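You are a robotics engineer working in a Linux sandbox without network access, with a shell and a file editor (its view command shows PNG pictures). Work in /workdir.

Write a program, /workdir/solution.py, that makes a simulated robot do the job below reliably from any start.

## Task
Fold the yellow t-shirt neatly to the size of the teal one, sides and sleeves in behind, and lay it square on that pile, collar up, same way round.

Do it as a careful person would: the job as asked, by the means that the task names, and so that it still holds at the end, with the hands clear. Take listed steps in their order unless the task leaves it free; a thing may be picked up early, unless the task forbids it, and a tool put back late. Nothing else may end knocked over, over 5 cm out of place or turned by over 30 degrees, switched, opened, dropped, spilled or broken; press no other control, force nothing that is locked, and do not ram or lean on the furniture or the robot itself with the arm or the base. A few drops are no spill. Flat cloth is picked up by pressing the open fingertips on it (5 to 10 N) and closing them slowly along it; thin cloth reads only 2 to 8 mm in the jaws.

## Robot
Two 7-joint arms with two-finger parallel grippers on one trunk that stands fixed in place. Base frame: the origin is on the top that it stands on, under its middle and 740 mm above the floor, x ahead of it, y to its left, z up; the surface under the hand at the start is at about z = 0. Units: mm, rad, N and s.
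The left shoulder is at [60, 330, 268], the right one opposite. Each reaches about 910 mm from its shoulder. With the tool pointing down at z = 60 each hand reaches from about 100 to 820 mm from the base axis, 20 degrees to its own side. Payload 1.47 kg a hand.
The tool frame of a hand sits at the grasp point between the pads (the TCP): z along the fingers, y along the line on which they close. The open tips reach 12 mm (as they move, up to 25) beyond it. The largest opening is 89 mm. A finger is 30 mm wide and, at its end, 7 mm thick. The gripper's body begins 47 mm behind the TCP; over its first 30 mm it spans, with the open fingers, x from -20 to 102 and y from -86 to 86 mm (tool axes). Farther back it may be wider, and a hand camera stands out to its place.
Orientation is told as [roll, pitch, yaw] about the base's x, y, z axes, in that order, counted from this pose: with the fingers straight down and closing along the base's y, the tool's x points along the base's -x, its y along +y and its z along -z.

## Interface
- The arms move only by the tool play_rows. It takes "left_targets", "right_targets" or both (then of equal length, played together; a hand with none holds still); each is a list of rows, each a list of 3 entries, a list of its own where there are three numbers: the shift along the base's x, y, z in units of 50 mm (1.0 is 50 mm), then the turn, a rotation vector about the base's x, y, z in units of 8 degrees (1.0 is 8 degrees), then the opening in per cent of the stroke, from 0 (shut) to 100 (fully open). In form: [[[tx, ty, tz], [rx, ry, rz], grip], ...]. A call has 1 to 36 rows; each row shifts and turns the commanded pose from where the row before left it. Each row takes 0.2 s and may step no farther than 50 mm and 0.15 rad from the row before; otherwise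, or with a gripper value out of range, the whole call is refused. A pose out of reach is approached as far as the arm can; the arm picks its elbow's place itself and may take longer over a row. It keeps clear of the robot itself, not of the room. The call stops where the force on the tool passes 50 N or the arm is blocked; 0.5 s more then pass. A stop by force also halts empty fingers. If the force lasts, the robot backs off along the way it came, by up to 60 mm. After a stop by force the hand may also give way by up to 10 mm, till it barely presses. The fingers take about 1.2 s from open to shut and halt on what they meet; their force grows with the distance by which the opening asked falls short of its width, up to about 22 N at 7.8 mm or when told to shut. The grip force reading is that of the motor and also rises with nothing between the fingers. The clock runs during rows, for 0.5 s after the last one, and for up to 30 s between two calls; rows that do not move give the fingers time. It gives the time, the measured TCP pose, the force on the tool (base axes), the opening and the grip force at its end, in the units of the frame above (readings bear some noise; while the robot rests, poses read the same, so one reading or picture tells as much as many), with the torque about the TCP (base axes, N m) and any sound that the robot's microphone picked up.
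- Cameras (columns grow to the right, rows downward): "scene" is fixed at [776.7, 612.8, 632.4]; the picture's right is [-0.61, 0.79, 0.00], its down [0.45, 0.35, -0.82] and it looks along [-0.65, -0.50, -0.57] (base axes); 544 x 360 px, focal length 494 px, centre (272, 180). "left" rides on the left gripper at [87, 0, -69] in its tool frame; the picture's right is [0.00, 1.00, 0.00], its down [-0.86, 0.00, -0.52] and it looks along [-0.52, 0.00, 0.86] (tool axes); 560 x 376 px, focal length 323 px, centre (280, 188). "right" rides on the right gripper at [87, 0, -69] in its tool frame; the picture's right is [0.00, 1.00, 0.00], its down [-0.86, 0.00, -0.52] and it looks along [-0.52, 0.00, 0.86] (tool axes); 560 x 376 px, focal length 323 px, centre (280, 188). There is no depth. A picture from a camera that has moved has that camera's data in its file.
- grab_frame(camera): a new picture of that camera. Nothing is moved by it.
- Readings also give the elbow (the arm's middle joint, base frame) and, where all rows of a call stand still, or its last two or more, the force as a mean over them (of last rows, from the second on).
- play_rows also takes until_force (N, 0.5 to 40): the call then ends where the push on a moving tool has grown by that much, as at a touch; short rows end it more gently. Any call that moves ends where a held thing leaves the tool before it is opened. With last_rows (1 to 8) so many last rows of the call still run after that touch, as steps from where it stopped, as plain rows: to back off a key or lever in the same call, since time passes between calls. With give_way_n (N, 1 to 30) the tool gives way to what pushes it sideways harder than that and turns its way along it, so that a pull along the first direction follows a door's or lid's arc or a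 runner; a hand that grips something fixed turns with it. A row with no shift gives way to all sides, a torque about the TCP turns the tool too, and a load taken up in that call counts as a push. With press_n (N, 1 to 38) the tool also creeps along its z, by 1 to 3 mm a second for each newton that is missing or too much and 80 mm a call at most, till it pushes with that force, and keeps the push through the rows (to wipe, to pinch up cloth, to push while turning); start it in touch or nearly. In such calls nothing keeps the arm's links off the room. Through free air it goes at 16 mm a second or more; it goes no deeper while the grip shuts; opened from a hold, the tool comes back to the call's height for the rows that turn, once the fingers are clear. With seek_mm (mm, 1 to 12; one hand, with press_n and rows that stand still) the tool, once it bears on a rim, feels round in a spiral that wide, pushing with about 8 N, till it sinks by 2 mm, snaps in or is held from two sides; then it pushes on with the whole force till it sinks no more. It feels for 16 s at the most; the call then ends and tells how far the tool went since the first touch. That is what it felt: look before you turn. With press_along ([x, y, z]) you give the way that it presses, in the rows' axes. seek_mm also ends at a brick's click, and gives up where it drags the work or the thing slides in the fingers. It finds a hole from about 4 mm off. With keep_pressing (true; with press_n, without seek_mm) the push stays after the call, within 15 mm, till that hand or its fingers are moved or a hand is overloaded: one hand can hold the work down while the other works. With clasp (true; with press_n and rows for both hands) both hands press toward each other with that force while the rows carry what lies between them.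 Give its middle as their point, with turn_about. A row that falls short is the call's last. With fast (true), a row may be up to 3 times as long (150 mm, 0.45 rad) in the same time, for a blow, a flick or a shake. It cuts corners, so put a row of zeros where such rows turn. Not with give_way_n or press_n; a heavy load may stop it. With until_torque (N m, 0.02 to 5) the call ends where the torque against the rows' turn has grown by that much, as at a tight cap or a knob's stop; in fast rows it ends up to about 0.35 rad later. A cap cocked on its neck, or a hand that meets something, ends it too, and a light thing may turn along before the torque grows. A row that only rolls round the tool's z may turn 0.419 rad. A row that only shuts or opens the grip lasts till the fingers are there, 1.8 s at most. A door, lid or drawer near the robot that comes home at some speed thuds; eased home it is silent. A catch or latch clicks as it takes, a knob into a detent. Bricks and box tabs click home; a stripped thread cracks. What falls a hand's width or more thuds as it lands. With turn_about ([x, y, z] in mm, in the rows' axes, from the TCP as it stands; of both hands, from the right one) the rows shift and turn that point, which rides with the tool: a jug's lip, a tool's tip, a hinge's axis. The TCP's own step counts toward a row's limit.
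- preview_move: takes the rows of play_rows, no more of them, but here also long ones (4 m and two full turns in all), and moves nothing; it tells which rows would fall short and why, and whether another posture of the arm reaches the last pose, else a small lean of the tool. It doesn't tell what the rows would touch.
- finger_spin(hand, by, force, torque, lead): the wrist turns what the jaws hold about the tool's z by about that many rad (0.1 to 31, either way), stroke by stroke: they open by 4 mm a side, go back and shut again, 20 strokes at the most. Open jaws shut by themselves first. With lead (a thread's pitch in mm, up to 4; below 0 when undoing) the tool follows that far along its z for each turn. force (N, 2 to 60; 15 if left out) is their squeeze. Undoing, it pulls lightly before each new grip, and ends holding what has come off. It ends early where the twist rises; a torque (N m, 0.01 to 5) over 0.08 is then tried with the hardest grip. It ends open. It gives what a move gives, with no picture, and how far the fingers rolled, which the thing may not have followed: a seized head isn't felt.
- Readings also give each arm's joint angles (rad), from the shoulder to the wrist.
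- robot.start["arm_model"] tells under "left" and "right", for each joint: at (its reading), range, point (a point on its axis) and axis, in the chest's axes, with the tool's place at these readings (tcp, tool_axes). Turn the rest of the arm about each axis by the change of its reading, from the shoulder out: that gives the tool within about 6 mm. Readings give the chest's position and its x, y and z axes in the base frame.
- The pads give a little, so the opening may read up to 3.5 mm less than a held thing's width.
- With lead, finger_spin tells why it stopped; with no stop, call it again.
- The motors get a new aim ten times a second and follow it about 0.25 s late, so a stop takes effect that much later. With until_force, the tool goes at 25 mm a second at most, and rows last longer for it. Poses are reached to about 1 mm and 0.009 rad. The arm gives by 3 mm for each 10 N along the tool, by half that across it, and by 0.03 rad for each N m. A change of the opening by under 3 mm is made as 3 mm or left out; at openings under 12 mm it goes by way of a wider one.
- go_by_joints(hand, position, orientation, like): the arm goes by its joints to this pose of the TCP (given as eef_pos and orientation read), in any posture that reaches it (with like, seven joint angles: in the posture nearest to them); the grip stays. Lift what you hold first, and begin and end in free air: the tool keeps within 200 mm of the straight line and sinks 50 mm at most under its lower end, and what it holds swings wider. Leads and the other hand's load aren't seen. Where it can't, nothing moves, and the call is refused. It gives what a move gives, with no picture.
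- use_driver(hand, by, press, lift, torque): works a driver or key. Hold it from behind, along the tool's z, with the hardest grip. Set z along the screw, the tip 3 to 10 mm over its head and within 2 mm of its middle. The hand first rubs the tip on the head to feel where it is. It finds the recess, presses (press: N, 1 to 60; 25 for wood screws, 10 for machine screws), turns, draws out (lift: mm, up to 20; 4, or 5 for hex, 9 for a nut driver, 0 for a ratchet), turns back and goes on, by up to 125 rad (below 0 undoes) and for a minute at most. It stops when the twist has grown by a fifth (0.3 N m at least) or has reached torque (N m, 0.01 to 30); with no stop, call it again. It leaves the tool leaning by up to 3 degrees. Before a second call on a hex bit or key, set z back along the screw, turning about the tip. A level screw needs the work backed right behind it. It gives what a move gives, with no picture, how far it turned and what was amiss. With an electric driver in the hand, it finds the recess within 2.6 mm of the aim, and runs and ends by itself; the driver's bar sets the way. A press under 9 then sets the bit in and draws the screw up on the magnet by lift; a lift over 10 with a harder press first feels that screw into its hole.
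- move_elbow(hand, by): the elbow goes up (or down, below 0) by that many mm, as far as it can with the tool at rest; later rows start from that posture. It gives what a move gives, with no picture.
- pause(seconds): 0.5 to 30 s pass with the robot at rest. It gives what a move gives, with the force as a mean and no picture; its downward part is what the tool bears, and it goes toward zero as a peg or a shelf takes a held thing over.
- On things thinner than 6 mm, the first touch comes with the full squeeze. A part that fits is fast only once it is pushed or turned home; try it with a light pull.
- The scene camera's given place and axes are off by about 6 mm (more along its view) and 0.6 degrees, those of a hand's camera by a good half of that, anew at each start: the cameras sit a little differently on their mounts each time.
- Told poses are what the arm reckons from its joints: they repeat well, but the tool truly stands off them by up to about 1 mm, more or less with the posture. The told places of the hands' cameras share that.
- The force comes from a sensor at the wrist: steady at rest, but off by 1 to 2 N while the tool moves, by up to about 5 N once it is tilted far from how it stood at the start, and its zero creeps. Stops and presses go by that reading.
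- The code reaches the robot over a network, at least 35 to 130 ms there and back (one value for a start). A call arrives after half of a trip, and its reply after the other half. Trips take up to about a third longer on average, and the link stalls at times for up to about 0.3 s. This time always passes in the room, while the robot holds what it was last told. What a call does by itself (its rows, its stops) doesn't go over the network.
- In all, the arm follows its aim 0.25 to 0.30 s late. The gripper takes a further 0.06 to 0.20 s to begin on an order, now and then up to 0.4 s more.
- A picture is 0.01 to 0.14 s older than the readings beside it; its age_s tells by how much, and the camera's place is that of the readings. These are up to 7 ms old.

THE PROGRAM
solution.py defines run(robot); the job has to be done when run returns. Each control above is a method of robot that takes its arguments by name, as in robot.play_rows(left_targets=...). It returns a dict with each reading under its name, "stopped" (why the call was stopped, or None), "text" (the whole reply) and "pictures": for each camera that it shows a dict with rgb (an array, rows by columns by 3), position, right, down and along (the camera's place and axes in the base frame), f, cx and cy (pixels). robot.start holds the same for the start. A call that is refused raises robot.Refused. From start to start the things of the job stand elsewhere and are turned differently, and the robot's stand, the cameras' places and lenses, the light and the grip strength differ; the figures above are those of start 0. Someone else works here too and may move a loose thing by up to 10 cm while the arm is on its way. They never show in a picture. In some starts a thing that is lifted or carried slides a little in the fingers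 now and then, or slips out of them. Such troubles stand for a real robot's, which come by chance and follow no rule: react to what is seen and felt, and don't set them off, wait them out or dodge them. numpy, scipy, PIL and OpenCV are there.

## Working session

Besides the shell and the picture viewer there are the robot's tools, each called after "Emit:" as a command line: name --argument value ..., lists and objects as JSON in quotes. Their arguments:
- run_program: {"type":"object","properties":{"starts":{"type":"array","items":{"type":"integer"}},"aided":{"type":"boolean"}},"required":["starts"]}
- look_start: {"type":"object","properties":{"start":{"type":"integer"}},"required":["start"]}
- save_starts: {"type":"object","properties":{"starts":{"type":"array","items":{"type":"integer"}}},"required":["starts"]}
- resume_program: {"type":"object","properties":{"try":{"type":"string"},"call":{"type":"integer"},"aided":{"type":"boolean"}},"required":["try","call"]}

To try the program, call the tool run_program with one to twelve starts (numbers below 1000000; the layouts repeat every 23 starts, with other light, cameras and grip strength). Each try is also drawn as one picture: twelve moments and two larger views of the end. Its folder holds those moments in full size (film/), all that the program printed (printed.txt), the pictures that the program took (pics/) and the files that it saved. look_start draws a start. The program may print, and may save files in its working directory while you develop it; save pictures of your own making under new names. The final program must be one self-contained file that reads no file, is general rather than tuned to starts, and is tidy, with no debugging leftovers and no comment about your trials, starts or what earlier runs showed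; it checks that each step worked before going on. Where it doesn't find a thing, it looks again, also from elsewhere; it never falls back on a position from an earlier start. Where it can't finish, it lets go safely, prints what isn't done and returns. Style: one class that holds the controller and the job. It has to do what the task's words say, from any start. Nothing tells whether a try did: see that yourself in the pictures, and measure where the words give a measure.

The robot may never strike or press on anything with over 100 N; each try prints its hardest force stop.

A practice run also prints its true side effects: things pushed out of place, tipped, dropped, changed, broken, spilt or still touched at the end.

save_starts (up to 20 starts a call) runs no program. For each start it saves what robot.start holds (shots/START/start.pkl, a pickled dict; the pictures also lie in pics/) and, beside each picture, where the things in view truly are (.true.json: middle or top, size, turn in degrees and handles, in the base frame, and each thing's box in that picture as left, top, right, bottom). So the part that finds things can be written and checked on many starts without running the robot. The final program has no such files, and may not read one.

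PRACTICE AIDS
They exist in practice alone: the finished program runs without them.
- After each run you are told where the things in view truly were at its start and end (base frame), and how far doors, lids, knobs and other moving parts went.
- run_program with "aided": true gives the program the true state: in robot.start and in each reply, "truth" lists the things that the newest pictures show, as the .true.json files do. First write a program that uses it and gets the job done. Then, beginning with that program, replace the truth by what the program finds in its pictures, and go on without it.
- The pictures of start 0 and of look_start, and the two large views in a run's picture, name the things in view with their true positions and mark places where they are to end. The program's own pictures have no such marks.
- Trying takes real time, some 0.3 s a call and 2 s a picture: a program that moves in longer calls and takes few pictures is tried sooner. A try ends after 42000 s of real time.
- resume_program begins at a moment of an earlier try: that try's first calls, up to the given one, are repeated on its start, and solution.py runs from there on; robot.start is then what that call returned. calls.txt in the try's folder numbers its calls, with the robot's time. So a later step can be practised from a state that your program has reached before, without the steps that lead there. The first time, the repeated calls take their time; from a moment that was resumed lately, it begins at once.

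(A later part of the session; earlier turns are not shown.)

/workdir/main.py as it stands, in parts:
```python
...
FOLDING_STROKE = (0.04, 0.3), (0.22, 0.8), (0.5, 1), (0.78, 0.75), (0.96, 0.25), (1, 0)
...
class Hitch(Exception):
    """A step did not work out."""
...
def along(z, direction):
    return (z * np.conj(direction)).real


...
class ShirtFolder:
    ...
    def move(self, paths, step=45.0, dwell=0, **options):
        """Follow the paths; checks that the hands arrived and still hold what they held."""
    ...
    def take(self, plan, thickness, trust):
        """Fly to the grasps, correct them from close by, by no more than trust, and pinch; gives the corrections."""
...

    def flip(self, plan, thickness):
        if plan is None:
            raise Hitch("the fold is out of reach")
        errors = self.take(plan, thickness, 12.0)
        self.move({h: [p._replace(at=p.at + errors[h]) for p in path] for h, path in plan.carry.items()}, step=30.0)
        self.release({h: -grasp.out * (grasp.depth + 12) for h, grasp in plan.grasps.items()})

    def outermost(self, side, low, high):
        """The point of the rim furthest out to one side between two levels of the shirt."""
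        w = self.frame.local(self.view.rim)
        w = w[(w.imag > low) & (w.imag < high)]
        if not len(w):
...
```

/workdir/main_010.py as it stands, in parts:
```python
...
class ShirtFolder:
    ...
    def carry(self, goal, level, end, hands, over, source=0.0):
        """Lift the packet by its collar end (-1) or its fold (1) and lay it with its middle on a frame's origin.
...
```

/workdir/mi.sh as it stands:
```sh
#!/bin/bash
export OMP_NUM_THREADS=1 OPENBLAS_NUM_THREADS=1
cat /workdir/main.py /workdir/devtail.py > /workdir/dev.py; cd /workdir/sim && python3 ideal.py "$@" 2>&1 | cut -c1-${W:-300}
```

```bash
cd /workdir && cat sim/ideal.py | cut -c1-240; grep -n "neck" sim/mock.py | cut -c1-260
```

```text
"""Mock without cloth physics: each pick-and-place gives its ideal result. Tests planning and job logic only."""
import mock, numpy as np, sys, cv2
from mock import HANDS
Base = mock.Mock
class Ideal(Base):
    miss = 0.0
    def __init__(s, *a, miss=0.0, noise=1.0, **k):
        s.grip = {}; s.top = 0; s.loaded = False; s.miss = miss; s.noise = noise; s.ops = ''; s.real = 0
        Base.__init__(s, *a, **k); s.c.step = lambda: None; s.awake = 0
        c = s.c; s.Z = c.X[:, 0] + 1j * c.X[:, 1]; s.H = c.X[:, 2].copy(); s.M = c.uv[:, 0] + 1j * c.uv[:, 1]; c.X[:, :2] += 1e5
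    def under(s, h, tip): return []
    def tip(s, h): t = s.p[h] + s.R[h][:, 2] * 24; return complex(*t[:2]), t[2]
    def tick(s, kw):
        old = (complex(*s.pile), s.pyaw); w0 = dict(s.w); stop = Base.tick(s, kw); s.awake = 0
        if s.loaded: s.Z = (s.Z - old[0]) * np.exp(1j * (s.pyaw - old[1])) + complex(*s.pile)
        elif old[0] != complex(*s.pile) and 'bump' not in s.warn:
            d = (s.Z - complex(*s.pile)) / np.exp(1j * s.pyaw)
            if ((abs(d.real) < 88) & (abs(d.imag) < 108)).any(): s.warn.append('bump')
        for h in HANDS:
            at, z = s.tip(h)
            if h not in s.grip and kw.get('press_n') and w0[h] > 0 == s.w[h] and np.abs(s.Z - at).min() < 18 and s.rng.random() >= s.miss:
                near = np.nonzero(np.abs(s.Z - at) < 45)[0]; k = near[np.argmax(np.abs(s.M[near] - 230j))]
                s.grip[h] = (at, k); s.top = 0; s.path = []
        if s.grip:
            s.top = max([s.top] + [s.tip(h)[1] for h in s.grip]); s.path.append(np.mean([s.tip(h)[0] for h in s.grip]))
            if len(s.grip) == 2 and s.top > 330:
                (a, i), (b, j) = s.grip['left'], s.grip['right']; d = s.p['left'] - s.p['right']
                F = max(np.linalg.norm(d) - abs(s.M[i] - s.M[j]) + 45, 0) * .35; d /= np.linalg.norm(d); s.force['left'] -= d * F; s.force['right'] += d * F
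            if any(s.g[h] > 10 for h in s.grip): s.settle(); s.grip = {}
        return stop
    def settle(s):
        n = lambda k: k * s.noise * complex(*s.rng.normal(0, 1, 2))
        a = np.array([g[0] for g in s.grip.values()]); K = [g[1] for g in s.grip.values()]; b = np.array([s.tip(h)[0] for h in s.grip])
        if s.top < 45: s.ops += 'x'; return
        P = np.array(s.path); far = np.nonzero(np.abs(P - P[-1]) > 60)[0]; way = P[-1] - P[far[-1]] if len(far) else 1; way /= abs(way); s.loaded = False
        if s.top < 190:
            s.ops += 'f'; m = (a + b) / 2; out = (a - b).mean(); line = m[1] - m[0] if len(m) == 2 else 1j * out; line /= abs(line); line *= -np.sign((out / line).imag) * -1
            w = (s.Z - m[0] - n(3)) / line; k = w.imag > 0; t = s.H.max(); s.Z = np.where(k, s.Z - 2j * w.imag * line, s.Z); s.H = np.where(k, 2 * t + 2 - s.H, s.H); s.H = 2 + (s.H - 2) * min(1, 20 / s.H.max())
        elif len(K) == 2 and s.top < 330:
            s.ops += 'S'; w = (s.Z - a.mean()) / (a[0] - a[1]) * abs(a[0] - a[1]); s.Z = b.mean() + n(3) + w.conj() * (b[0] - b[1]) / abs(b[0] - b[1]); s.H = 44 + s.H.max() - s.H; s.loaded = True
        elif len(K) == 1:
            s.ops += 'd'; ax = s.M[K[0]] - s.M.mean(); w = (s.M - s.M[K[0]]) / (ax / abs(ax)); w = -np.abs(w) * .95 + 1j * w.imag * .33 * s.rng.choice([-1, 1])
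            s.Z = b[0] + way * (w + 22); s.H = 4 + s.rng.uniform(0, 8, len(w))
        else:
            s.ops += 'L'; m = s.M[K]; w = (s.M - m.mean()) / (m[0] - m[1]) * abs(m[0] - m[1]); line = (b[0] - b[1]) / abs(b[0] - b[1]); fwd = np.sign((way / line).imag)
            v = w.imag * np.sign(w.imag.mean()); over = (v < 0) * s.rng.choice([-1, 1]) * 2.5
            s.Z = b.mean() + line * (w.real - 1j * fwd * (np.abs(v) - 15)) * np.exp(.02j * n(1).real) + n(4); s.H = 5 + over
    def reply(s, stop):
        r = Base.reply(s, stop)
        for h in s.grip: r[h + '_gripper_width'] = 3.0
        return r
    def shown(s, f, *a):
        c = s.c; c.X[:, 0], c.X[:, 1], c.X[:, 2] = s.Z.real, s.Z.imag, s.H
        try: return f(s, *a)
        finally: c.X[:, :2] += 1e5
    def render(s, *a): return s.shown(Base.render, *a)
    def verdict(s):
        ok, v = s.shown(Base.verdict); v['ops'] = s.ops; s.warn = [w for w in s.warn if w != 'joints']; return ok, v
mock.Mock = Ideal
if __name__ == '__main__':
    from multiprocessing import Pool
    cv2.setNumThreads(1); kw = eval('dict(' + (sys.argv[2] if len(sys.argv) > 2 else '') + ')'); kw['film'] = False
    with Pool(2) as p:
        for line in p.imap_unordered(mock._one, [(s, kw) for s in eval(sys.argv[1])]): print(line, flush=True)
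304:        return bool(ok and off[0] < 50 and abs(off[1]) < 30), dict(off=off, edges=e.round().tolist(), neck=[round(u[k]), round(v[k] + 114)], top=round(c.X[:, 2].max()), red=red, fill=round(float(m.sum() / np.ptp(u) / np.ptp(v)), 2))
```

```bash
cd /workdir && sed -n 292,304p sim/mock.py | cut -c1-260; W=200 ./mi.sh "[12,14]" ""; python3 - <<'E'
import cv2,numpy as np,glob
ims=[]
for s in (12,14):
    f=sorted(glob.glob(f'/tmp/mock/start{s}/note*.png'))
    import re
    L=[l for l in open(f'/tmp/mock/start{s}/log.txt') if l.startswith('NOTE')]
    ks=[int(l.split()[1]) for l in L if l.split()[2] in('fold','pile')]
    ks=[ks[0]-1]+ks[:3]+ks[-1:]
    ims.append(np.hstack([cv2.resize(cv2.imread(f'/tmp/mock/start{s}/note{k:02d}.png'),(400,400),interpolation=cv2.INTER_AREA) for k in ks]))
cv2.imwrite('/tmp/s.png',np.vstack(ims))
E
```

```text
    def snap(s):
        al = np.array([-.62, 0, -.785]); m = s.c.X[:, :3].mean(0) * [.5, .7, 0] + [170, 0, 90]
        cam = dict(position=m - al * 1300, along=al, right=np.array([0, 1., 0]), down=cross(al, np.array([0, 1., 0])), f=390., cx=130., cy=100.)
        im = s.render(cam, (260, 200)).clip(0, 255).astype(np.uint8); cv2.putText(im, f'{s.t:.0f}', (2, 12), 0, .45, (255, 255, 255), 1); s.film.append(im)
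    def verdict(s):
        c = s.c; d = c.X[:, :2] - s.pile; u, v = d @ s.pu, d @ s.pv; k = c.at(0, 10); sun = c.at(0, 140)
        near = np.linalg.norm(c.X[:, :2] - c.X[sun, :2], axis=1) < 10
        cam = dict(position=np.r_[s.pile, 5000.], right=np.r_[s.pu, 0], down=np.r_[s.pv, 0], along=np.array([0, 0, -1.]), f=4950., cx=200, cy=200)
        Z, m, col = CL.shade(c, cam, (400, 400)); red = int(((col[:, 0] > 2 * col[:, 1])).sum())
        e = np.array([u.min() + 94, u.max() - 94, v.min() + 114, v.max() - 114])
        ok = abs(e).max() < 25 and abs(e[1] - e[0]) < 25 and abs(e[3] - e[2]) < 25 and red > 1200 and abs(u[k]) < 25 and v[k] < -75 and m.sum() > .82 * np.ptp(u) * np.ptp(v)
        off = [round(np.linalg.norm(s.pile - s.home[0])), round(np.degrees(np.angle(np.exp(1j * (s.pyaw - s.home[1])))))]
        return bool(ok and off[0] < 50 and abs(off[1]) < 30), dict(off=off, edges=e.round().tolist(), neck=[round(u[k]), round(v[k] + 114)], top=round(c.X[:, 2].max()), red=red, fill=round(float(m.sum() / np.ptp(u) / np.ptp(v)), 2))
12 L12 FAIL t=396 act=0 prev=63 wall=18 {'off': [2, 3], 'edges': [-1.0, 18.0, -5.0, 8.0], 'neck': [28, 10], 'top': 58, 'red': 1796, 'fill': 0.84, 'ops': 'dLLLfffxS'} | The yellow shirt lies folded on 
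14 L14 OK   t=476 act=0 prev=74 wall=19 {'off': [15, 0], 'edges': [-13.0, 0.0, -10.0, 4.0], 'neck': [-24, 3], 'top': 58, 'red': 1798, 'fill': 0.88, 'ops': 'ddLLLfffxS'} | The yellow shirt lies folded 
```

View /tmp/s.png

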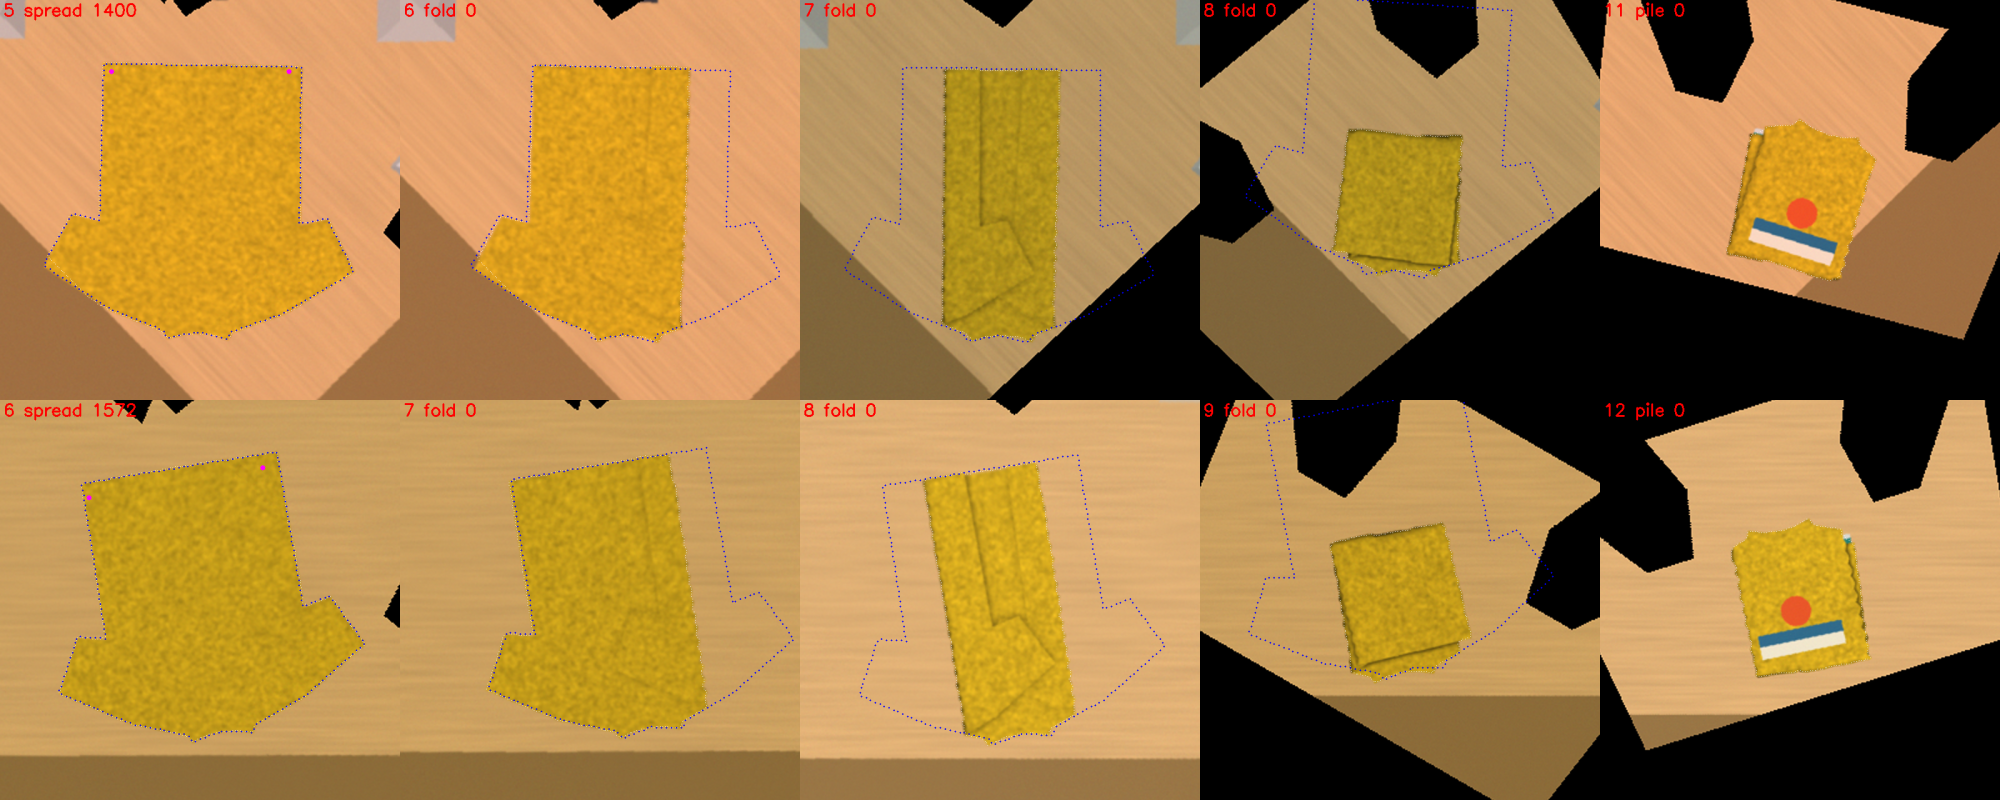

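```bash
cd /workdir && python3 - <<'E'
import glob,re
for d in [f'/tmp/mock/start{s}' for s in (12,14,5,4,7,11,0,1,8,16)]+sorted(glob.glob('runs/023_*')):
    L=open(d+'/log.txt').read().split('\n')
    out=[]
    for i,l in enumerate(L):
        if l.startswith('NOTE') and ' fold ' in l:
            t=next((x for x in L[i::-1] if x.startswith('  took')),None)
            e=re.findall(r"\((\(?-?[\d.]*[+-]?[\d.]*j\)?), ",t)
            if t and (not out or out[-1][0]!=e): out.append((e,re.search(r'box=(\[.*?\])',l)[1]))
    p=[l for l in L if l.startswith('NOTE') and ' pile ' in l][-1]
    print(d[-8:],[' '.join(o[0]) for o in out[-3:]],out[-1][1],re.search(r'printed=\S+',p)[0],re.search(r'turn=\S+',p)[0])
E
```

```text
/start12 ['(-2+2j) (-0-0j)', '(-8+4j) (-0+4j)', '(-5-2j) (-0+2j)'] [203.33, 230.96] printed=(-10.35+61.54j) turn=-4.01
/start14 ['(5+5j) (4+11j)', '(11-4j) (6-3j)', '(-3+4j) (-4+2j)'] [198.16, 236.1] printed=(15.7+53.47j) turn=2.97
k/start5 ['-12j (2+0j)', '(8+4j) (2+2j)', '4j (-4+2j)'] [201.52, 229.71] printed=(9.14+57.78j) turn=2.89
k/start4 ['(2-1j) (12+0j)', '(1+2j) (-5+7j)', '(3-4j) (-2-4j)'] [199.95, 224.23] printed=(-4.16+68.49j) turn=0.19
k/start7 ['(-2-4j) (5+2j)', '(2-1j) (-1+3j)', '(4-2j) 0j'] [189.68, 228.17] printed=(-5.78+60.68j) turn=-1.49
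/start11 ['(-2+0j) (-4+2j)', '(-4-2j) (-2-4j)', '(-4-2j) (-2-2j)'] [194.13, 217.0] printed=(-9.2+65.42j) turn=-1.99
k/start0 ['(12-2j) (4+2j)', '10j (-2+2j)', '(-0-2j) (-0-5j)'] [192.96, 224.97] printed=(1.15+45.86j) turn=1.06
k/start1 ['(-2+4j) 4j', '(-0-0j) (-2+0j)', '(-2+0j) (-4+2j)'] [188.07, 205.34] printed=(-5.66+52.61j) turn=1.49
k/start8 ['(2+0j) (4+0j)', '(2-8j) (4+0j)', '(1-5j) (2+0j)'] [191.73, 225.05] printed=(2.18+56.48j) turn=0.54
/start16 ['(-0+0j) (-0+0j)', '(2+2j) (-0-0j)', '(2-0j) (-0-2j)'] [193.3, 230.31] printed=(-0.41+62.67j) turn=-0.05
start368 ['0j (-2+2j)', '(2+4j) (-0-0j)', '(2-6j) (4-0j)'] [195.2, 221.06] printed=(-11.61+60.22j) turn=-0.0
start370 ['(1-3j) (-0+0j)', '(-4+2j) (1-3j)', '(-1-6j) (5-4j)'] [196.29, 221.72] printed=(2.92+60.04j) turn=0.0
start372 ['(1+2j) (-0+0j)', '(-0-4j) (3+1j)', '(1+4j) (1+2j)'] [207.55, 221.62] printed=(-8.14+48.5j) turn=0.16
start374 ['-0j (-10+3j)', '(-8-4j) (4-2j)', '(7-7j) (11-5j)'] [194.37, 145.06] printed=(0.33+47.25j) turn=3.45
start376 ['(-10-3j) (-6-1j)', '(1+4j) (-4+1j)', '(-7+1j) (-7+4j)'] [207.83, 225.55] printed=(-5.97+49.95j) turn=2.82
start378 ['(-4-6j) -2j', '(8+0j) (4-4j)', '(3-8j) (10+1j)'] [209.5, 233.53] printed=(4.87+67.85j) turn=4.65
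start380 ['(2-0j) (4-4j)', '(6-8j) -6j', '(2-2j) (7+5j)'] [188.32, 216.32] printed=(2.06+52.17j) turn=3.2
start382 ['(2+2j) (-2+0j)', '(-2-2j) (4-3j)', '(5-5j) (3-3j)'] [193.5, 220.0] printed=(-3.44+58.2j) turn=1.43
start384 ['(2+0j) (2+2j)', '(2+0j) (2-2j)', '(-2+4j) (-2+0j)'] [192.37, 215.36] printed=(9.52+58.19j) turn=1.31
start386 ['(-4-1j) (-10+2j)', '(4-3j) (8+1j)', '(4+5j) (4-1j)'] [185.25, 225.75] printed=(2.18+44.5j) turn=-1.93
start388 ['-0j -0j', '(2+2j) 2j', '(4+1j) (9+2j)'] [184.31, 220.36] printed=(-10.88+58.2j) turn=1.28
start390 ['(-2-2j) (-0+6j)', '(6+0j) (4-4j)', '(-2-4j) (2-4j)'] [194.33, 114.96] printed=(-4.87+49.06j) turn=0.76
```

```bash
cd /workdir && python3 - <<'E'
s=open('main.py').read()
old='''    def flip(self, plan, thickness):
        if plan is None:
            raise Hitch("the fold is out of reach")
        errors = self.take(plan, thickness, 12.0)
        self.move({h: [p._replace(at=p.at + errors[h]) for p in path] for h, path in plan.carry.items()}, step=30.0)
'''
new='''    def flip(self, plan, thickness):
        """Make a fold; a hand that had to grasp further out than the other lands further in, for a straight crease."""
        if plan is None:
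            raise Hitch("the fold is out of reach")
        errors, paths = self.take(plan, thickness, 12.0), {}
        for hand, grasp in plan.grasps.items():
            excess = grasp.out * along(errors[hand] - np.mean([*errors.values()]), grasp.out)
            paths[hand] = [pose._replace(at=pose.at + errors[hand] - 2 * share * excess)
                           for pose, (share, _) in zip(plan.carry[hand], FOLDING_STROKE)]
        self.move(paths, step=30.0)
'''
assert old in s
open('main.py','w').write(s.replace(old,new))
E
awk 'length>120' main.py; time (W=150 ./mi.sh "range(23)" "" 2>&1 | tail -30)
```

```text
0 L0 OK   t=416 act=0 prev=61 wall=16 {'off': [7, 1], 'edges': [-9.0, -4.0, -4.0, 5.0], 'neck': [-9, 7], 'top': 58, 'red': 1800, 'fill': 0.9, 'ops': '
1 L1 OK   t=468 act=0 prev=70 wall=20 {'off': [4, -1], 'edges': [5.0, 4.0, -8.0, -3.0], 'neck': [10, 2], 'top': 58, 'red': 1793, 'fill': 0.91, 'ops': 
2 L2 OK   t=550 act=0 prev=83 wall=23 {'off': [4, -1], 'edges': [1.0, 3.0, 4.0, 7.0], 'neck': [8, 15], 'top': 58, 'red': 1793, 'fill': 0.92, 'ops': 'd
3 L3 OK   t=453 act=0 prev=68 wall=20 {'off': [5, 1], 'edges': [-1.0, 1.0, -4.0, 3.0], 'neck': [-6, 7], 'top': 58, 'red': 1800, 'fill': 0.9, 'ops': 'd
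5 L5 OK   t=477 act=0 prev=70 wall=20 {'off': [5, 1], 'edges': [-8.0, -4.0, -2.0, 4.0], 'neck': [-9, 8], 'top': 58, 'red': 1798, 'fill': 0.89, 'ops': 
4 L4 OK   t=441 act=0 prev=67 wall=22 {'off': [13, -11], 'edges': [3.0, 11.0, 2.0, 2.0], 'neck': [9, 12], 'top': 58, 'red': 1793, 'fill': 0.91, 'ops':
6 L6 OK   t=443 act=0 prev=65 wall=18 {'off': [4, -1], 'edges': [2.0, 6.0, -18.0, -11.0], 'neck': [0, -7], 'top': 58, 'red': 1800, 'fill': 0.9, 'ops':
7 L7 OK   t=438 act=0 prev=66 wall=20 {'off': [21, -7], 'edges': [0.0, -1.0, -2.0, 1.0], 'neck': [2, 9], 'top': 58, 'red': 1816, 'fill': 0.92, 'ops': 
8 L8 OK   t=437 act=0 prev=67 wall=18 {'off': [3, 8], 'edges': [-3.0, 2.0, -6.0, -1.0], 'neck': [-4, 4], 'top': 58, 'red': 1810, 'fill': 0.9, 'ops': '
9 L9 OK   t=505 act=0 prev=75 wall=23 {'off': [16, -1], 'edges': [-5.0, 1.0, -12.0, -8.0], 'neck': [-1, -2], 'top': 58, 'red': 1793, 'fill': 0.91, 'op
10 L10 OK   t=410 act=0 prev=63 wall=17 {'off': [6, 0], 'edges': [-3.0, -4.0, -5.0, -1.0], 'neck': [-8, 6], 'top': 58, 'red': 1799, 'fill': 0.92, 'ops
11 L11 OK   t=448 act=0 prev=65 wall=17 {'off': [10, 0], 'edges': [-2.0, 8.0, 3.0, -1.0], 'neck': [12, 13], 'top': 58, 'red': 1798, 'fill': 0.92, 'ops
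12 L12 OK   t=399 act=0 prev=63 wall=17 {'off': [6, 1], 'edges': [0.0, 6.0, -2.0, 5.0], 'neck': [11, 10], 'top': 58, 'red': 1799, 'fill': 0.89, 'ops':
13 L13 OK   t=408 act=0 prev=62 wall=16 {'off': [5, 2], 'edges': [-7.0, -6.0, -2.0, 3.0], 'neck': [-4, 8], 'top': 58, 'red': 1793, 'fill': 0.9, 'ops':
15 L15 OK   t=394 act=0 prev=58 wall=16 {'off': [4, 1], 'edges': [1.0, 1.0, -11.0, -4.0], 'neck': [6, 0], 'top': 58, 'red': 1800, 'fill': 0.91, 'ops':
14 L14 OK   t=806 act=0 prev=129 wall=35 {'off': [5, 0], 'edges': [5.0, 0.0, -19.0, -13.0], 'neck': [0, -8], 'top': 58, 'red': 1800, 'fill': 0.91, 'op
16 L16 OK   t=466 act=0 prev=70 wall=20 {'off': [1, 0], 'edges': [-1.0, 6.0, -1.0, 8.0], 'neck': [9, 11], 'top': 58, 'red': 1800, 'fill': 0.89, 'ops':
17 L17 OK   t=472 act=0 prev=70 wall=21 {'off': [6, 0], 'edges': [-8.0, -8.0, -14.0, 2.0], 'neck': [-12, -2], 'top': 58, 'red': 1798, 'fill': 0.91, 'o
18 L18 OK   t=458 act=0 prev=71 wall=19 {'off': [5, -7], 'edges': [-7.0, -4.0, -11.0, -3.0], 'neck': [2, -1], 'top': 58, 'red': 1793, 'fill': 0.91, 'o
19 L19 OK   t=455 act=0 prev=69 wall=18 {'off': [14, 0], 'edges': [3.0, 8.0, -11.0, -2.0], 'neck': [7, 2], 'top': 58, 'red': 1796, 'fill': 0.88, 'ops'
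20 L20 OK   t=495 act=0 prev=77 wall=20 {'off': [16, 1], 'edges': [2.0, 1.0, -10.0, -2.0], 'neck': [-5, 1], 'top': 58, 'red': 1800, 'fill': 0.92, 'ops
21 L21 OK   t=432 act=0 prev=65 wall=18 {'off': [1, 8], 'edges': [2.0, 4.0, 4.0, 9.0], 'neck': [-1, 16], 'top': 58, 'red': 1798, 'fill': 0.9, 'ops': '
22 L22 OK   t=542 act=0 prev=111 wall=22 {'off': [6, 0], 'edges': [2.0, 1.0, 14.0, 7.0], 'neck': [6, 24], 'top': 58, 'red': 1803, 'fill': 0.95, 'ops':
real	3m53.316s
user	7m13.466s
sys	0m3.435s
```

```bash
cd /workdir && grep "NOTE\|took\|stackplan" /tmp/mock/start14/log.txt | cut -c1-260
```

```text
NOTE 1 spread score=-1940.0 hems=[0.0, 0.0] sleeves=[0.0, 0.0] front=0.0 misfit=inf ends=[] at (399+651j) -9
  took {'left': ((1-2j), 508, 34)}
NOTE 2 drawn score=449.1 ends=[(491.42+271.73j), (369.61-160.54j)]
  took {'right': ((1+8j), 353, 34)}
NOTE 3 drawn score=483.93 ends=[(344.53+284.4j), (470.49-182.85j)]
  took {'left': ((-7-4j), 288, 34), 'right': ((7+5j), 436, 34)}
NOTE 4 spread score=796.0 hems=[0.0, 1.0] sleeves=[1.0, 1.0] front=1.0 misfit=143.4 ends=[(514.2+231.4j), (595.8-231.4j)] at (357-163j) 49
  took {'left': ((7+3j), 312, 34), 'right': ((-7-1j), 561, 34)}
NOTE 5 spread score=1004.0 hems=[1.0, 1.0] sleeves=[1.0, 1.0] front=1.0 misfit=84.61 ends=[(201.09-49.22j), (278.9-490.8j)] at (128-294j) 11
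  took {'left': ((-5+6j), 609, 34), 'right': ((-8-3j), 527, 34)}
NOTE 6 spread score=1572.0 hems=[1.0, 1.0] sleeves=[1.0, 1.0] front=0.0 misfit=2.92 ends=[(215.6+124j), (264.6-153.9j)] at (647+61j) -171
  took {'left': ((-5-5j), 439, 28), 'right': ((-5-11j), 508, 24)}
NOTE 7 fold had=[1.0] folds=[1.0] misfit=6.91 box=[349.73, 438.92] at (647+64j) -171
  took {'left': ((5+5j), 740, 28), 'right': ((4+11j), 271, 24)}
NOTE 8 fold had=[1.0, -1.0] folds=[1.0, -1.0] misfit=8.21 box=[186.77, 437.09] at (667+63j) -171
  took {'left': ((11-4j), 314, 24), 'right': ((6-3j), 313, 24)}
NOTE 9 fold had=[1.0, -1.0, 0.0] folds=[1.0, -1.0, 0.0] misfit=9.32 box=[188.45, 237.88] at (643+65j) -171
  stackplan {'left': [((453+107j), 60, None), ((549+122j), 187, None), ((418+234j), 264, None), ((288+346j), 264, None), ((296+346j), 234, None), ((454+344j), 114, None), ((491+344j), 76, None), ((499+343j), 64, None)], 'right': [((475-32j), 60, None), ((571-1
  took {'left': ((-2+2j), 412, 47), 'right': ((-5+2j), 466, 45)}
NOTE 10 hitch the fingers caught only the outer layers 
NOTE 11 fold had=[1.0, -1.0, 0.0] folds=[1.0, -1.0, 0.0] misfit=8.24 box=[188.18, 236.62] at (643+65j) -171
  stackplan {'left': [((459+109j), 60, None), ((556+125j), 180, None), ((422+237j), 257, None), ((288+348j), 257, None), ((296+348j), 227, None), ((448+346j), 114, None), ((485+346j), 76, None), ((493+346j), 64, None)], 'right': [((481-33j), 60, None), ((578-1
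  took {'left': ((-2+2j), 412, 52), 'right': ((-5+2j), 466, 51)}
NOTE 12 pile low=[5.74, -23.37] high=[5.42, -10.28] printed=(13.89+38.49j) size=(183.61+239.25j) turn=1.43 fill=0.95 flaw=22.37 at (419+274j) -1
NOTE 13 spread score=-1608.0 hems=[0.0, 0.0] sleeves=[0.0, 0.0] front=0.0 misfit=inf ends=[] at (428+449j) -26
  took {'left': ((-1+6j), 286, 79)}
NOTE 14 drawn score=483.0 ends=[(612.35-76.63j), (174.24+126.72j)]
  took {'left': ((-8-1j), 233, 34), 'right': ((8+2j), 608, 34)}
NOTE 15 spread score=824.0 hems=[0.0, 1.0] sleeves=[1.0, 1.0] front=0.0 misfit=180.99 ends=[(182.7+83.1j), (417.2-323.1j)] at (433+108j) -111
  took {'left': ((8+3j), 260, 34), 'right': ((-8-1j), 615, 34)}
NOTE 16 spread score=1000.0 hems=[1.0, 1.0] sleeves=[1.0, 1.0] front=0.0 misfit=83.34 ends=[(201.1-49.2j), (279-490.8j)] at (122-293j) 9
  took {'left': ((-6+6j), 612, 34), 'right': ((-7-5j), 519, 34)}
NOTE 17 spread score=1572.0 hems=[1.0, 1.0] sleeves=[1.0, 1.0] front=0.0 misfit=3.31 ends=[(182.4-71.7j), (447.6-168.2j)] at (444+284j) -109
  took {'left': ((-5+6j), 419, 34), 'right': ((6+5j), 424, 34)}
NOTE 18 spread score=1600.0 hems=[1.0, 1.0] sleeves=[1.0, 1.0] front=0.0 misfit=3.04 ends=[(215.5+124j), (264.5-153.9j)] at (643+56j) -170
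  took {'left': ((-5-5j), 433, 28), 'right': ((-5-11j), 502, 24)}
NOTE 19 fold had=[1.0] folds=[1.0] misfit=6.52 box=[339.29, 439.51] at (643+53j) -171
  took {'left': ((5+5j), 742, 28), 'right': ((4+11j), 264, 24)}
NOTE 20 fold had=[1.0, -1.0] folds=[1.0, -1.0] misfit=9.66 box=[179.28, 437.06] at (664+51j) -171
  took {'left': ((11-4j), 326, 24), 'right': ((6-3j), 304, 24)}
NOTE 21 fold had=[1.0, -1.0, 0.0] folds=[1.0, -1.0, 0.0] misfit=6.26 box=[182.2, 227.96] at (644+55j) -170
  stackplan {'left': [((457+93j), 60, None), ((554+110j), 179, None), ((432+217j), 256, None), ((310+324j), 256, None), ((318+324j), 226, None), ((469+324j), 114, None), ((506+324j), 76, None), ((514+324j), 64, None)], 'right': [((480-43j), 60, None), ((577-26
  took {'left': ((-5+1j), 425, 45), 'right': ((-5+1j), 464, 45)}
NOTE 22 hitch the fingers caught only the outer layers 
NOTE 23 fold had=[1.0, -1.0, 0.0] folds=[1.0, -1.0, 0.0] misfit=6.23 box=[182.78, 226.96] at (644+55j) -170
  stackplan {'left': [((463+97j), 60, None), ((559+114j), 172, None), ((435+221j), 249, None), ((311+327j), 249, None), ((319+327j), 219, None), ((463+327j), 114, None), ((500+327j), 76, None), ((508+327j), 64, None)], 'right': [((487-45j), 60, None), ((583-28
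  took {'left': ((-5+1j), 423, 51), 'right': ((-5+2j), 463, 51)}
NOTE 24 pile low=[2.04, -17.24] high=[-6.74, -16.76] printed=(-1.26+43.08j) size=(178.32+228.22j) turn=-0.14 fill=0.95 flaw=17.76 at (439+255j) 0
NOTE 25 end home=[(433.64+640.06j), (72+0j)] at (433+636j) -17
```

```bash
cd /workdir && cp main.py main_024.py && cp main.py solution.py && python3 -c "import solution" && grep -n "open(\|import \|print(" solution.py
```

```text
6:import contextlib
7:import itertools
8:from collections import namedtuple
10:import cv2
11:import numpy as np
12:from scipy.ndimage import distance_transform_edt
13:from scipy.spatial import cKDTree
14:from scipy.spatial.transform import Rotation
1570:                    print("The yellow shirt lies folded on the pile." if self.neat else
1574:                print(f"Trying again: {hitch}.")
1580:        print("Not done: the pile is not back in its place." if self.stacked else
```

Emit:
run_program --starts '[369,371,373,375,377,379,381,383,385,387,389,391]' --aided false

```text
start 369: the program ran to its end; ended at 686 s after 368 calls; force stops 0; side effects: none; picture: runs/024_start369/film.png
truly, at the start (base frame, mm): yellow t-shirt middle [243.0, -49.0, 26.0], its own corners (two of the hem, then the upper outer ends) [[227.0, -39.0, 1.0], [249.0, -102.0, 1.0], [264.0, -141.0, 5.0], [192.0, 36.0, 1.0]], the middle of its top edge [222.0, -162.0, 1.0], 24% lying open; folded teal t-shirt middle [367.0, 271.0, 31.0], turned 97.0 degrees; folded white t-shirt middle [365.0, 275.0, 10.0], turned 95.0 degrees
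truly, at the end (base frame, mm): yellow t-shirt middle [391.0, 271.0, 53.0], its own corners (two of the hem, then the upper outer ends) [[328.0, 180.0, 53.0], [310.0, 319.0, 49.0], [358.0, 281.0, 67.0], [344.0, 305.0, 49.0]], the middle of its top edge [267.0, 243.0, 43.0], 32% lying open; folded teal t-shirt middle [372.0, 263.0, 31.0], turned 96.0 degrees
The yellow shirt lies folded on the pile.

start 371: the program ran to its end; ended at 544 s after 283 calls; force stops 0; side effects: none; picture: runs/024_start371/film.png
truly, at the start (base frame, mm): yellow t-shirt middle [225.0, 75.0, 26.0], its own corners (two of the hem, then the upper outer ends) [[243.0, 69.0, 1.0], [207.0, 125.0, 1.0], [183.0, 161.0, 5.0], [294.0, 4.0, 1.0]], the middle of its top edge [220.0, 190.0, 1.0], 24% lying open; folded teal t-shirt middle [304.0, -201.0, 31.0], turned -64.0 degrees
truly, at the end (base frame, mm): yellow t-shirt middle [285.0, -210.0, 55.0], its own corners (two of the hem, then the upper outer ends) [[327.0, -127.0, 45.0], [377.0, -214.0, 48.0], [290.0, -186.0, 63.0], [293.0, -180.0, 56.0]], the middle of its top edge [390.0, -151.0, 44.0], 29% lying open
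The yellow shirt lies folded on the pile.

start 373: the program ran to its end; ended at 557 s after 293 calls; force stops 0; side effects: none; picture: runs/024_start373/film.png
truly, at the start (base frame, mm): yellow t-shirt middle [268.0, -6.0, 26.0], its own corners (two of the hem, then the upper outer ends) [[256.0, 9.0, 1.0], [254.0, -58.0, 1.0], [254.0, -100.0, 5.0], [251.0, 91.0, 1.0]], the middle of its top edge [207.0, -104.0, 1.0], 24% lying open; folded teal t-shirt middle [575.0, 128.0, 31.0], turned 61.0 degrees; folded white t-shirt middle [575.0, 131.0, 10.0], turned 58.0 degrees
truly, at the end (base frame, mm): yellow t-shirt middle [599.0, 111.0, 55.0], its own corners (two of the hem, then the upper outer ends) [[501.0, 95.0, 51.0], [552.0, 186.0, 49.0], [572.0, 180.0, 56.0], [560.0, 137.0, 49.0]], the middle of its top edge [483.0, 154.0, 43.0], 31% lying open
The yellow shirt lies folded on the pile.

start 375: the program ran to its end; ended at 547 s after 282 calls; force stops 0; side effects: none; picture: runs/024_start375/film.png
truly, at the start (base frame, mm): yellow t-shirt middle [217.0, -11.0, 26.0], its own corners (two of the hem, then the upper outer ends) [[213.0, 8.0, 1.0], [184.0, -52.0, 1.0], [166.0, -91.0, 5.0], [241.0, 85.0, 1.0]], the middle of its top edge [122.0, -75.0, 1.0], 24% lying open; folded teal t-shirt middle [394.0, 234.0, 31.0], turned 17.0 degrees; folded white t-shirt middle [400.0, 230.0, 10.0], turned 15.0 degrees
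truly, at the end (base frame, mm): yellow t-shirt middle [386.0, 225.0, 55.0], its own corners (two of the hem, then the upper outer ends) [[285.0, 289.0, 43.0], [387.0, 320.0, 47.0], [415.0, 286.0, 50.0], [365.0, 234.0, 46.0]], the middle of its top edge [352.0, 340.0, 42.0], 28% lying open
The yellow shirt lies folded on the pile.

start 377: the program ran to its end; ended at 569 s after 300 calls; force stops 0; side effects: none; picture: runs/024_start377/film.png
truly, at the start (base frame, mm): yellow t-shirt middle [307.0, -45.0, 26.0], its own corners (two of the hem, then the upper outer ends) [[294.0, -31.0, 1.0], [300.0, -98.0, 1.0], [304.0, -140.0, 5.0], [280.0, 50.0, 1.0]], the middle of its top edge [257.0, -148.0, 1.0], 24% lying open; folded teal t-shirt middle [475.0, 235.0, 31.0], turned 47.0 degrees; folded white t-shirt middle [482.0, 240.0, 10.0], turned 44.0 degrees
truly, at the end (base frame, mm): yellow t-shirt middle [487.0, 224.0, 54.0], its own corners (two of the hem, then the upper outer ends) [[394.0, 230.0, 43.0], [464.0, 302.0, 53.0], [478.0, 287.0, 58.0], [477.0, 283.0, 49.0]], the middle of its top edge [391.0, 308.0, 43.0], 30% lying open
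The yellow shirt lies folded on the pile.

start 379: the program ran to its end; ended at 572 s after 296 calls; force stops 0; side effects: none; picture: runs/024_start379/film.png
truly, at the start (base frame, mm): yellow t-shirt middle [298.0, 454.0, 26.0], its own corners (two of the hem, then the upper outer ends) [[284.0, 467.0, 1.0], [293.0, 400.0, 1.0], [299.0, 359.0, 5.0], [266.0, 547.0, 1.0]], the middle of its top edge [253.0, 348.0, 1.0], 24% lying open; folded teal t-shirt middle [393.0, 777.0, 31.0], turned 86.0 degrees; folded white t-shirt middle [395.0, 790.0, 10.0], turned 83.0 degrees
truly, at the end (base frame, mm): yellow t-shirt middle [413.0, 776.0, 54.0], its own corners (two of the hem, then the upper outer ends) [[312.0, 726.0, 54.0], [340.0, 827.0, 56.0], [351.0, 811.0, 58.0], [390.0, 818.0, 50.0]], the middle of its top edge [294.0, 776.0, 43.0], 28% lying open; folded teal t-shirt middle [395.0, 779.0, 31.0], turned 85.0 degrees; folded white t-shirt middle [396.0, 785.0, 10.0], turned 84.0 degrees
The yellow shirt lies folded on the pile.

start 381: the program ran to its end; ended at 632 s after 326 calls; force stops 0; side effects: none; picture: runs/024_start381/film.png
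truly, at the start (base frame, mm): yellow t-shirt middle [498.0, 171.0, 26.0], its own corners (two of the hem, then the upper outer ends) [[488.0, 186.0, 1.0], [481.0, 120.0, 1.0], [477.0, 78.0, 5.0], [488.0, 269.0, 1.0]], the middle of its top edge [430.0, 78.0, 1.0], 24% lying open; folded teal t-shirt middle [777.0, 331.0, 31.0], turned 26.0 degrees; folded white t-shirt middle [784.0, 332.0, 10.0], turned 24.0 degrees
truly, at the end (base frame, mm): yellow t-shirt middle [778.0, 325.0, 55.0], its own corners (two of the hem, then the upper outer ends) [[704.0, 354.0, 44.0], [777.0, 399.0, 55.0], [738.0, 372.0, 62.0], [736.0, 366.0, 47.0]], the middle of its top edge [713.0, 436.0, 40.0], 29% lying open
The yellow shirt lies folded on the pile.

start 383: the program ran to its end; ended at 466 s after 244 calls; force stops 0; side effects: none; picture: runs/024_start383/film.png
truly, at the start (base frame, mm): yellow t-shirt middle [483.0, 151.0, 26.0], its own corners (two of the hem, then the upper outer ends) [[480.0, 169.0, 1.0], [448.0, 111.0, 1.0], [428.0, 74.0, 5.0], [512.0, 245.0, 1.0]], the middle of its top edge [385.0, 91.0, 1.0], 24% lying open; folded teal t-shirt middle [652.0, 505.0, 31.0], turned 50.0 degrees
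truly, at the end (base frame, mm): yellow t-shirt middle [668.0, 487.0, 54.0], its own corners (two of the hem, then the upper outer ends) [[573.0, 492.0, 43.0], [651.0, 572.0, 49.0], [599.0, 505.0, 56.0], [625.0, 509.0, 46.0]], the middle of its top edge [575.0, 578.0, 43.0], 30% lying open
The yellow shirt lies folded on the pile.

start 385: the program ran to its end; ended at 533 s after 287 calls; force stops 0; side effects: none; picture: runs/024_start385/film.png
truly, at the start (base frame, mm): yellow t-shirt middle [250.0, 57.0, 26.0], its own corners (two of the hem, then the upper outer ends) [[244.0, 75.0, 1.0], [220.0, 12.0, 1.0], [206.0, -27.0, 5.0], [266.0, 154.0, 1.0]], the middle of its top edge [160.0, -15.0, 1.0], 24% lying open; folded teal t-shirt middle [493.0, 236.0, 31.0], turned 48.0 degrees; folded white t-shirt middle [497.0, 241.0, 10.0], turned 46.0 degrees
truly, at the end (base frame, mm): yellow t-shirt middle [505.0, 225.0, 54.0], its own corners (two of the hem, then the upper outer ends) [[396.0, 235.0, 47.0], [491.0, 309.0, 60.0], [503.0, 250.0, 56.0], [444.0, 247.0, 56.0]], the middle of its top edge [429.0, 322.0, 43.0], 30% lying open
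The yellow shirt lies folded on the pile.

start 387: the program ran to its end; ended at 568 s after 293 calls; force stops 0; side effects: none; picture: runs/024_start387/film.png
truly, at the start (base frame, mm): yellow t-shirt middle [467.0, -49.0, 26.0], its own corners (two of the hem, then the upper outer ends) [[450.0, -43.0, 1.0], [485.0, -99.0, 1.0], [507.0, -135.0, 5.0], [400.0, 23.0, 1.0]], the middle of its top edge [470.0, -164.0, 1.0], 24% lying open; folded teal t-shirt middle [349.0, 222.0, 31.0], turned 83.0 degrees; folded white t-shirt middle [352.0, 237.0, 10.0], turned 81.0 degrees
truly, at the end (base frame, mm): yellow t-shirt middle [381.0, 221.0, 55.0], its own corners (two of the hem, then the upper outer ends) [[286.0, 172.0, 43.0], [323.0, 282.0, 54.0], [332.0, 194.0, 56.0], [348.0, 277.0, 52.0]], the middle of its top edge [250.0, 237.0, 43.0], 29% lying open
The yellow shirt lies folded on the pile.

start 389: the program ran to its end; ended at 527 s after 282 calls; force stops 0; side effects: none; picture: runs/024_start389/film.png
truly, at the start (base frame, mm): yellow t-shirt middle [310.0, -70.0, 26.0], its own corners (two of the hem, then the upper outer ends) [[305.0, -51.0, 1.0], [278.0, -112.0, 1.0], [261.0, -151.0, 5.0], [332.0, 27.0, 1.0]], the middle of its top edge [217.0, -136.0, 1.0], 24% lying open; folded teal t-shirt middle [458.0, 259.0, 31.0], turned 56.0 degrees; folded white t-shirt middle [458.0, 262.0, 10.0], turned 54.0 degrees
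truly, at the end (base frame, mm): yellow t-shirt middle [468.0, 241.0, 53.0], its own corners (two of the hem, then the upper outer ends) [[374.0, 235.0, 50.0], [463.0, 351.0, 54.0], [405.0, 235.0, 57.0], [448.0, 301.0, 47.0]], the middle of its top edge [361.0, 314.0, 43.0], 32% lying open
The yellow shirt lies folded on the pile.

start 391: the program ran to its end; ended at 597 s after 307 calls; force stops 0; side effects: none; picture: runs/024_start391/film.png
truly, at the start (base frame, mm): yellow t-shirt middle [306.0, 346.0, 26.0], its own corners (two of the hem, then the upper outer ends) [[287.0, 344.0, 1.0], [342.0, 306.0, 1.0], [377.0, 283.0, 5.0], [215.0, 384.0, 1.0]], the middle of its top edge [355.0, 241.0, 1.0], 24% lying open; folded teal t-shirt middle [184.0, 638.0, 31.0], turned 84.0 degrees; folded white t-shirt middle [187.0, 651.0, 10.0], turned 82.0 degrees
truly, at the end (base frame, mm): yellow t-shirt middle [193.0, 634.0, 53.0], its own corners (two of the hem, then the upper outer ends) [[111.0, 580.0, 52.0], [133.0, 703.0, 60.0], [148.0, 589.0, 57.0], [155.0, 663.0, 47.0]], the middle of its top edge [71.0, 648.0, 43.0], 31% lying open; folded teal t-shirt middle [177.0, 634.0, 31.0], turned 86.0 degrees; folded white t-shirt middle [180.0, 639.0, 10.0], turned 86.0 degrees
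The yellow shirt lies folded on the pile.
```

```bash
cd /workdir && cmp solution.py main_024.py && echo same; cat runs/024_*/printed.txt | sort | uniq -c; ls runs/024_start369 runs/024_start369/film; ls runs/024_start369/pics | tail -8; cat $(ls runs/024_start369/pics/*.json | tail -1); tail -12 runs/024_start369/calls.txt | cut -c1-200
```

```text
same
     12 The yellow shirt lies folded on the pile.
runs/024_start369:
calls.txt
film
film.png
pics
printed.txt
solution.py

runs/024_start369/film:
00_0s.png
01_28s.png
02_53s.png
03_94s.png
04_121s.png
05_158s.png
06_203s.png
07_262s.png
08_331s.png
09_459s.png
10_571s.png
11_686s.png
397_right.json
397_right.png
407_left.json
407_left.png
410_left.json
410_left.png
413_left.json
413_left.png
{"position": [464.1, 254.1, 442.0], "right": [-0.1883, -0.9822, -0.0015], "down": [-0.9411, 0.1799, 0.2862], "along": [-0.2808, 0.0553, -0.9582], "f": 322.8, "cx": 280.0, "cy": 188.0, "age_s": 0.039}357 671.2 s play_rows
358 671.2 s preview_move
359 677.0 s play_rows
360 677.1 s grab_frame
361 677.2 s preview_move
362 679.4 s play_rows
363 679.5 s grab_frame
364 679.6 s preview_move
365 681.8 s play_rows
366 681.8 s grab_frame
367 681.9 s preview_move
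368 685.9 s play_rows
```

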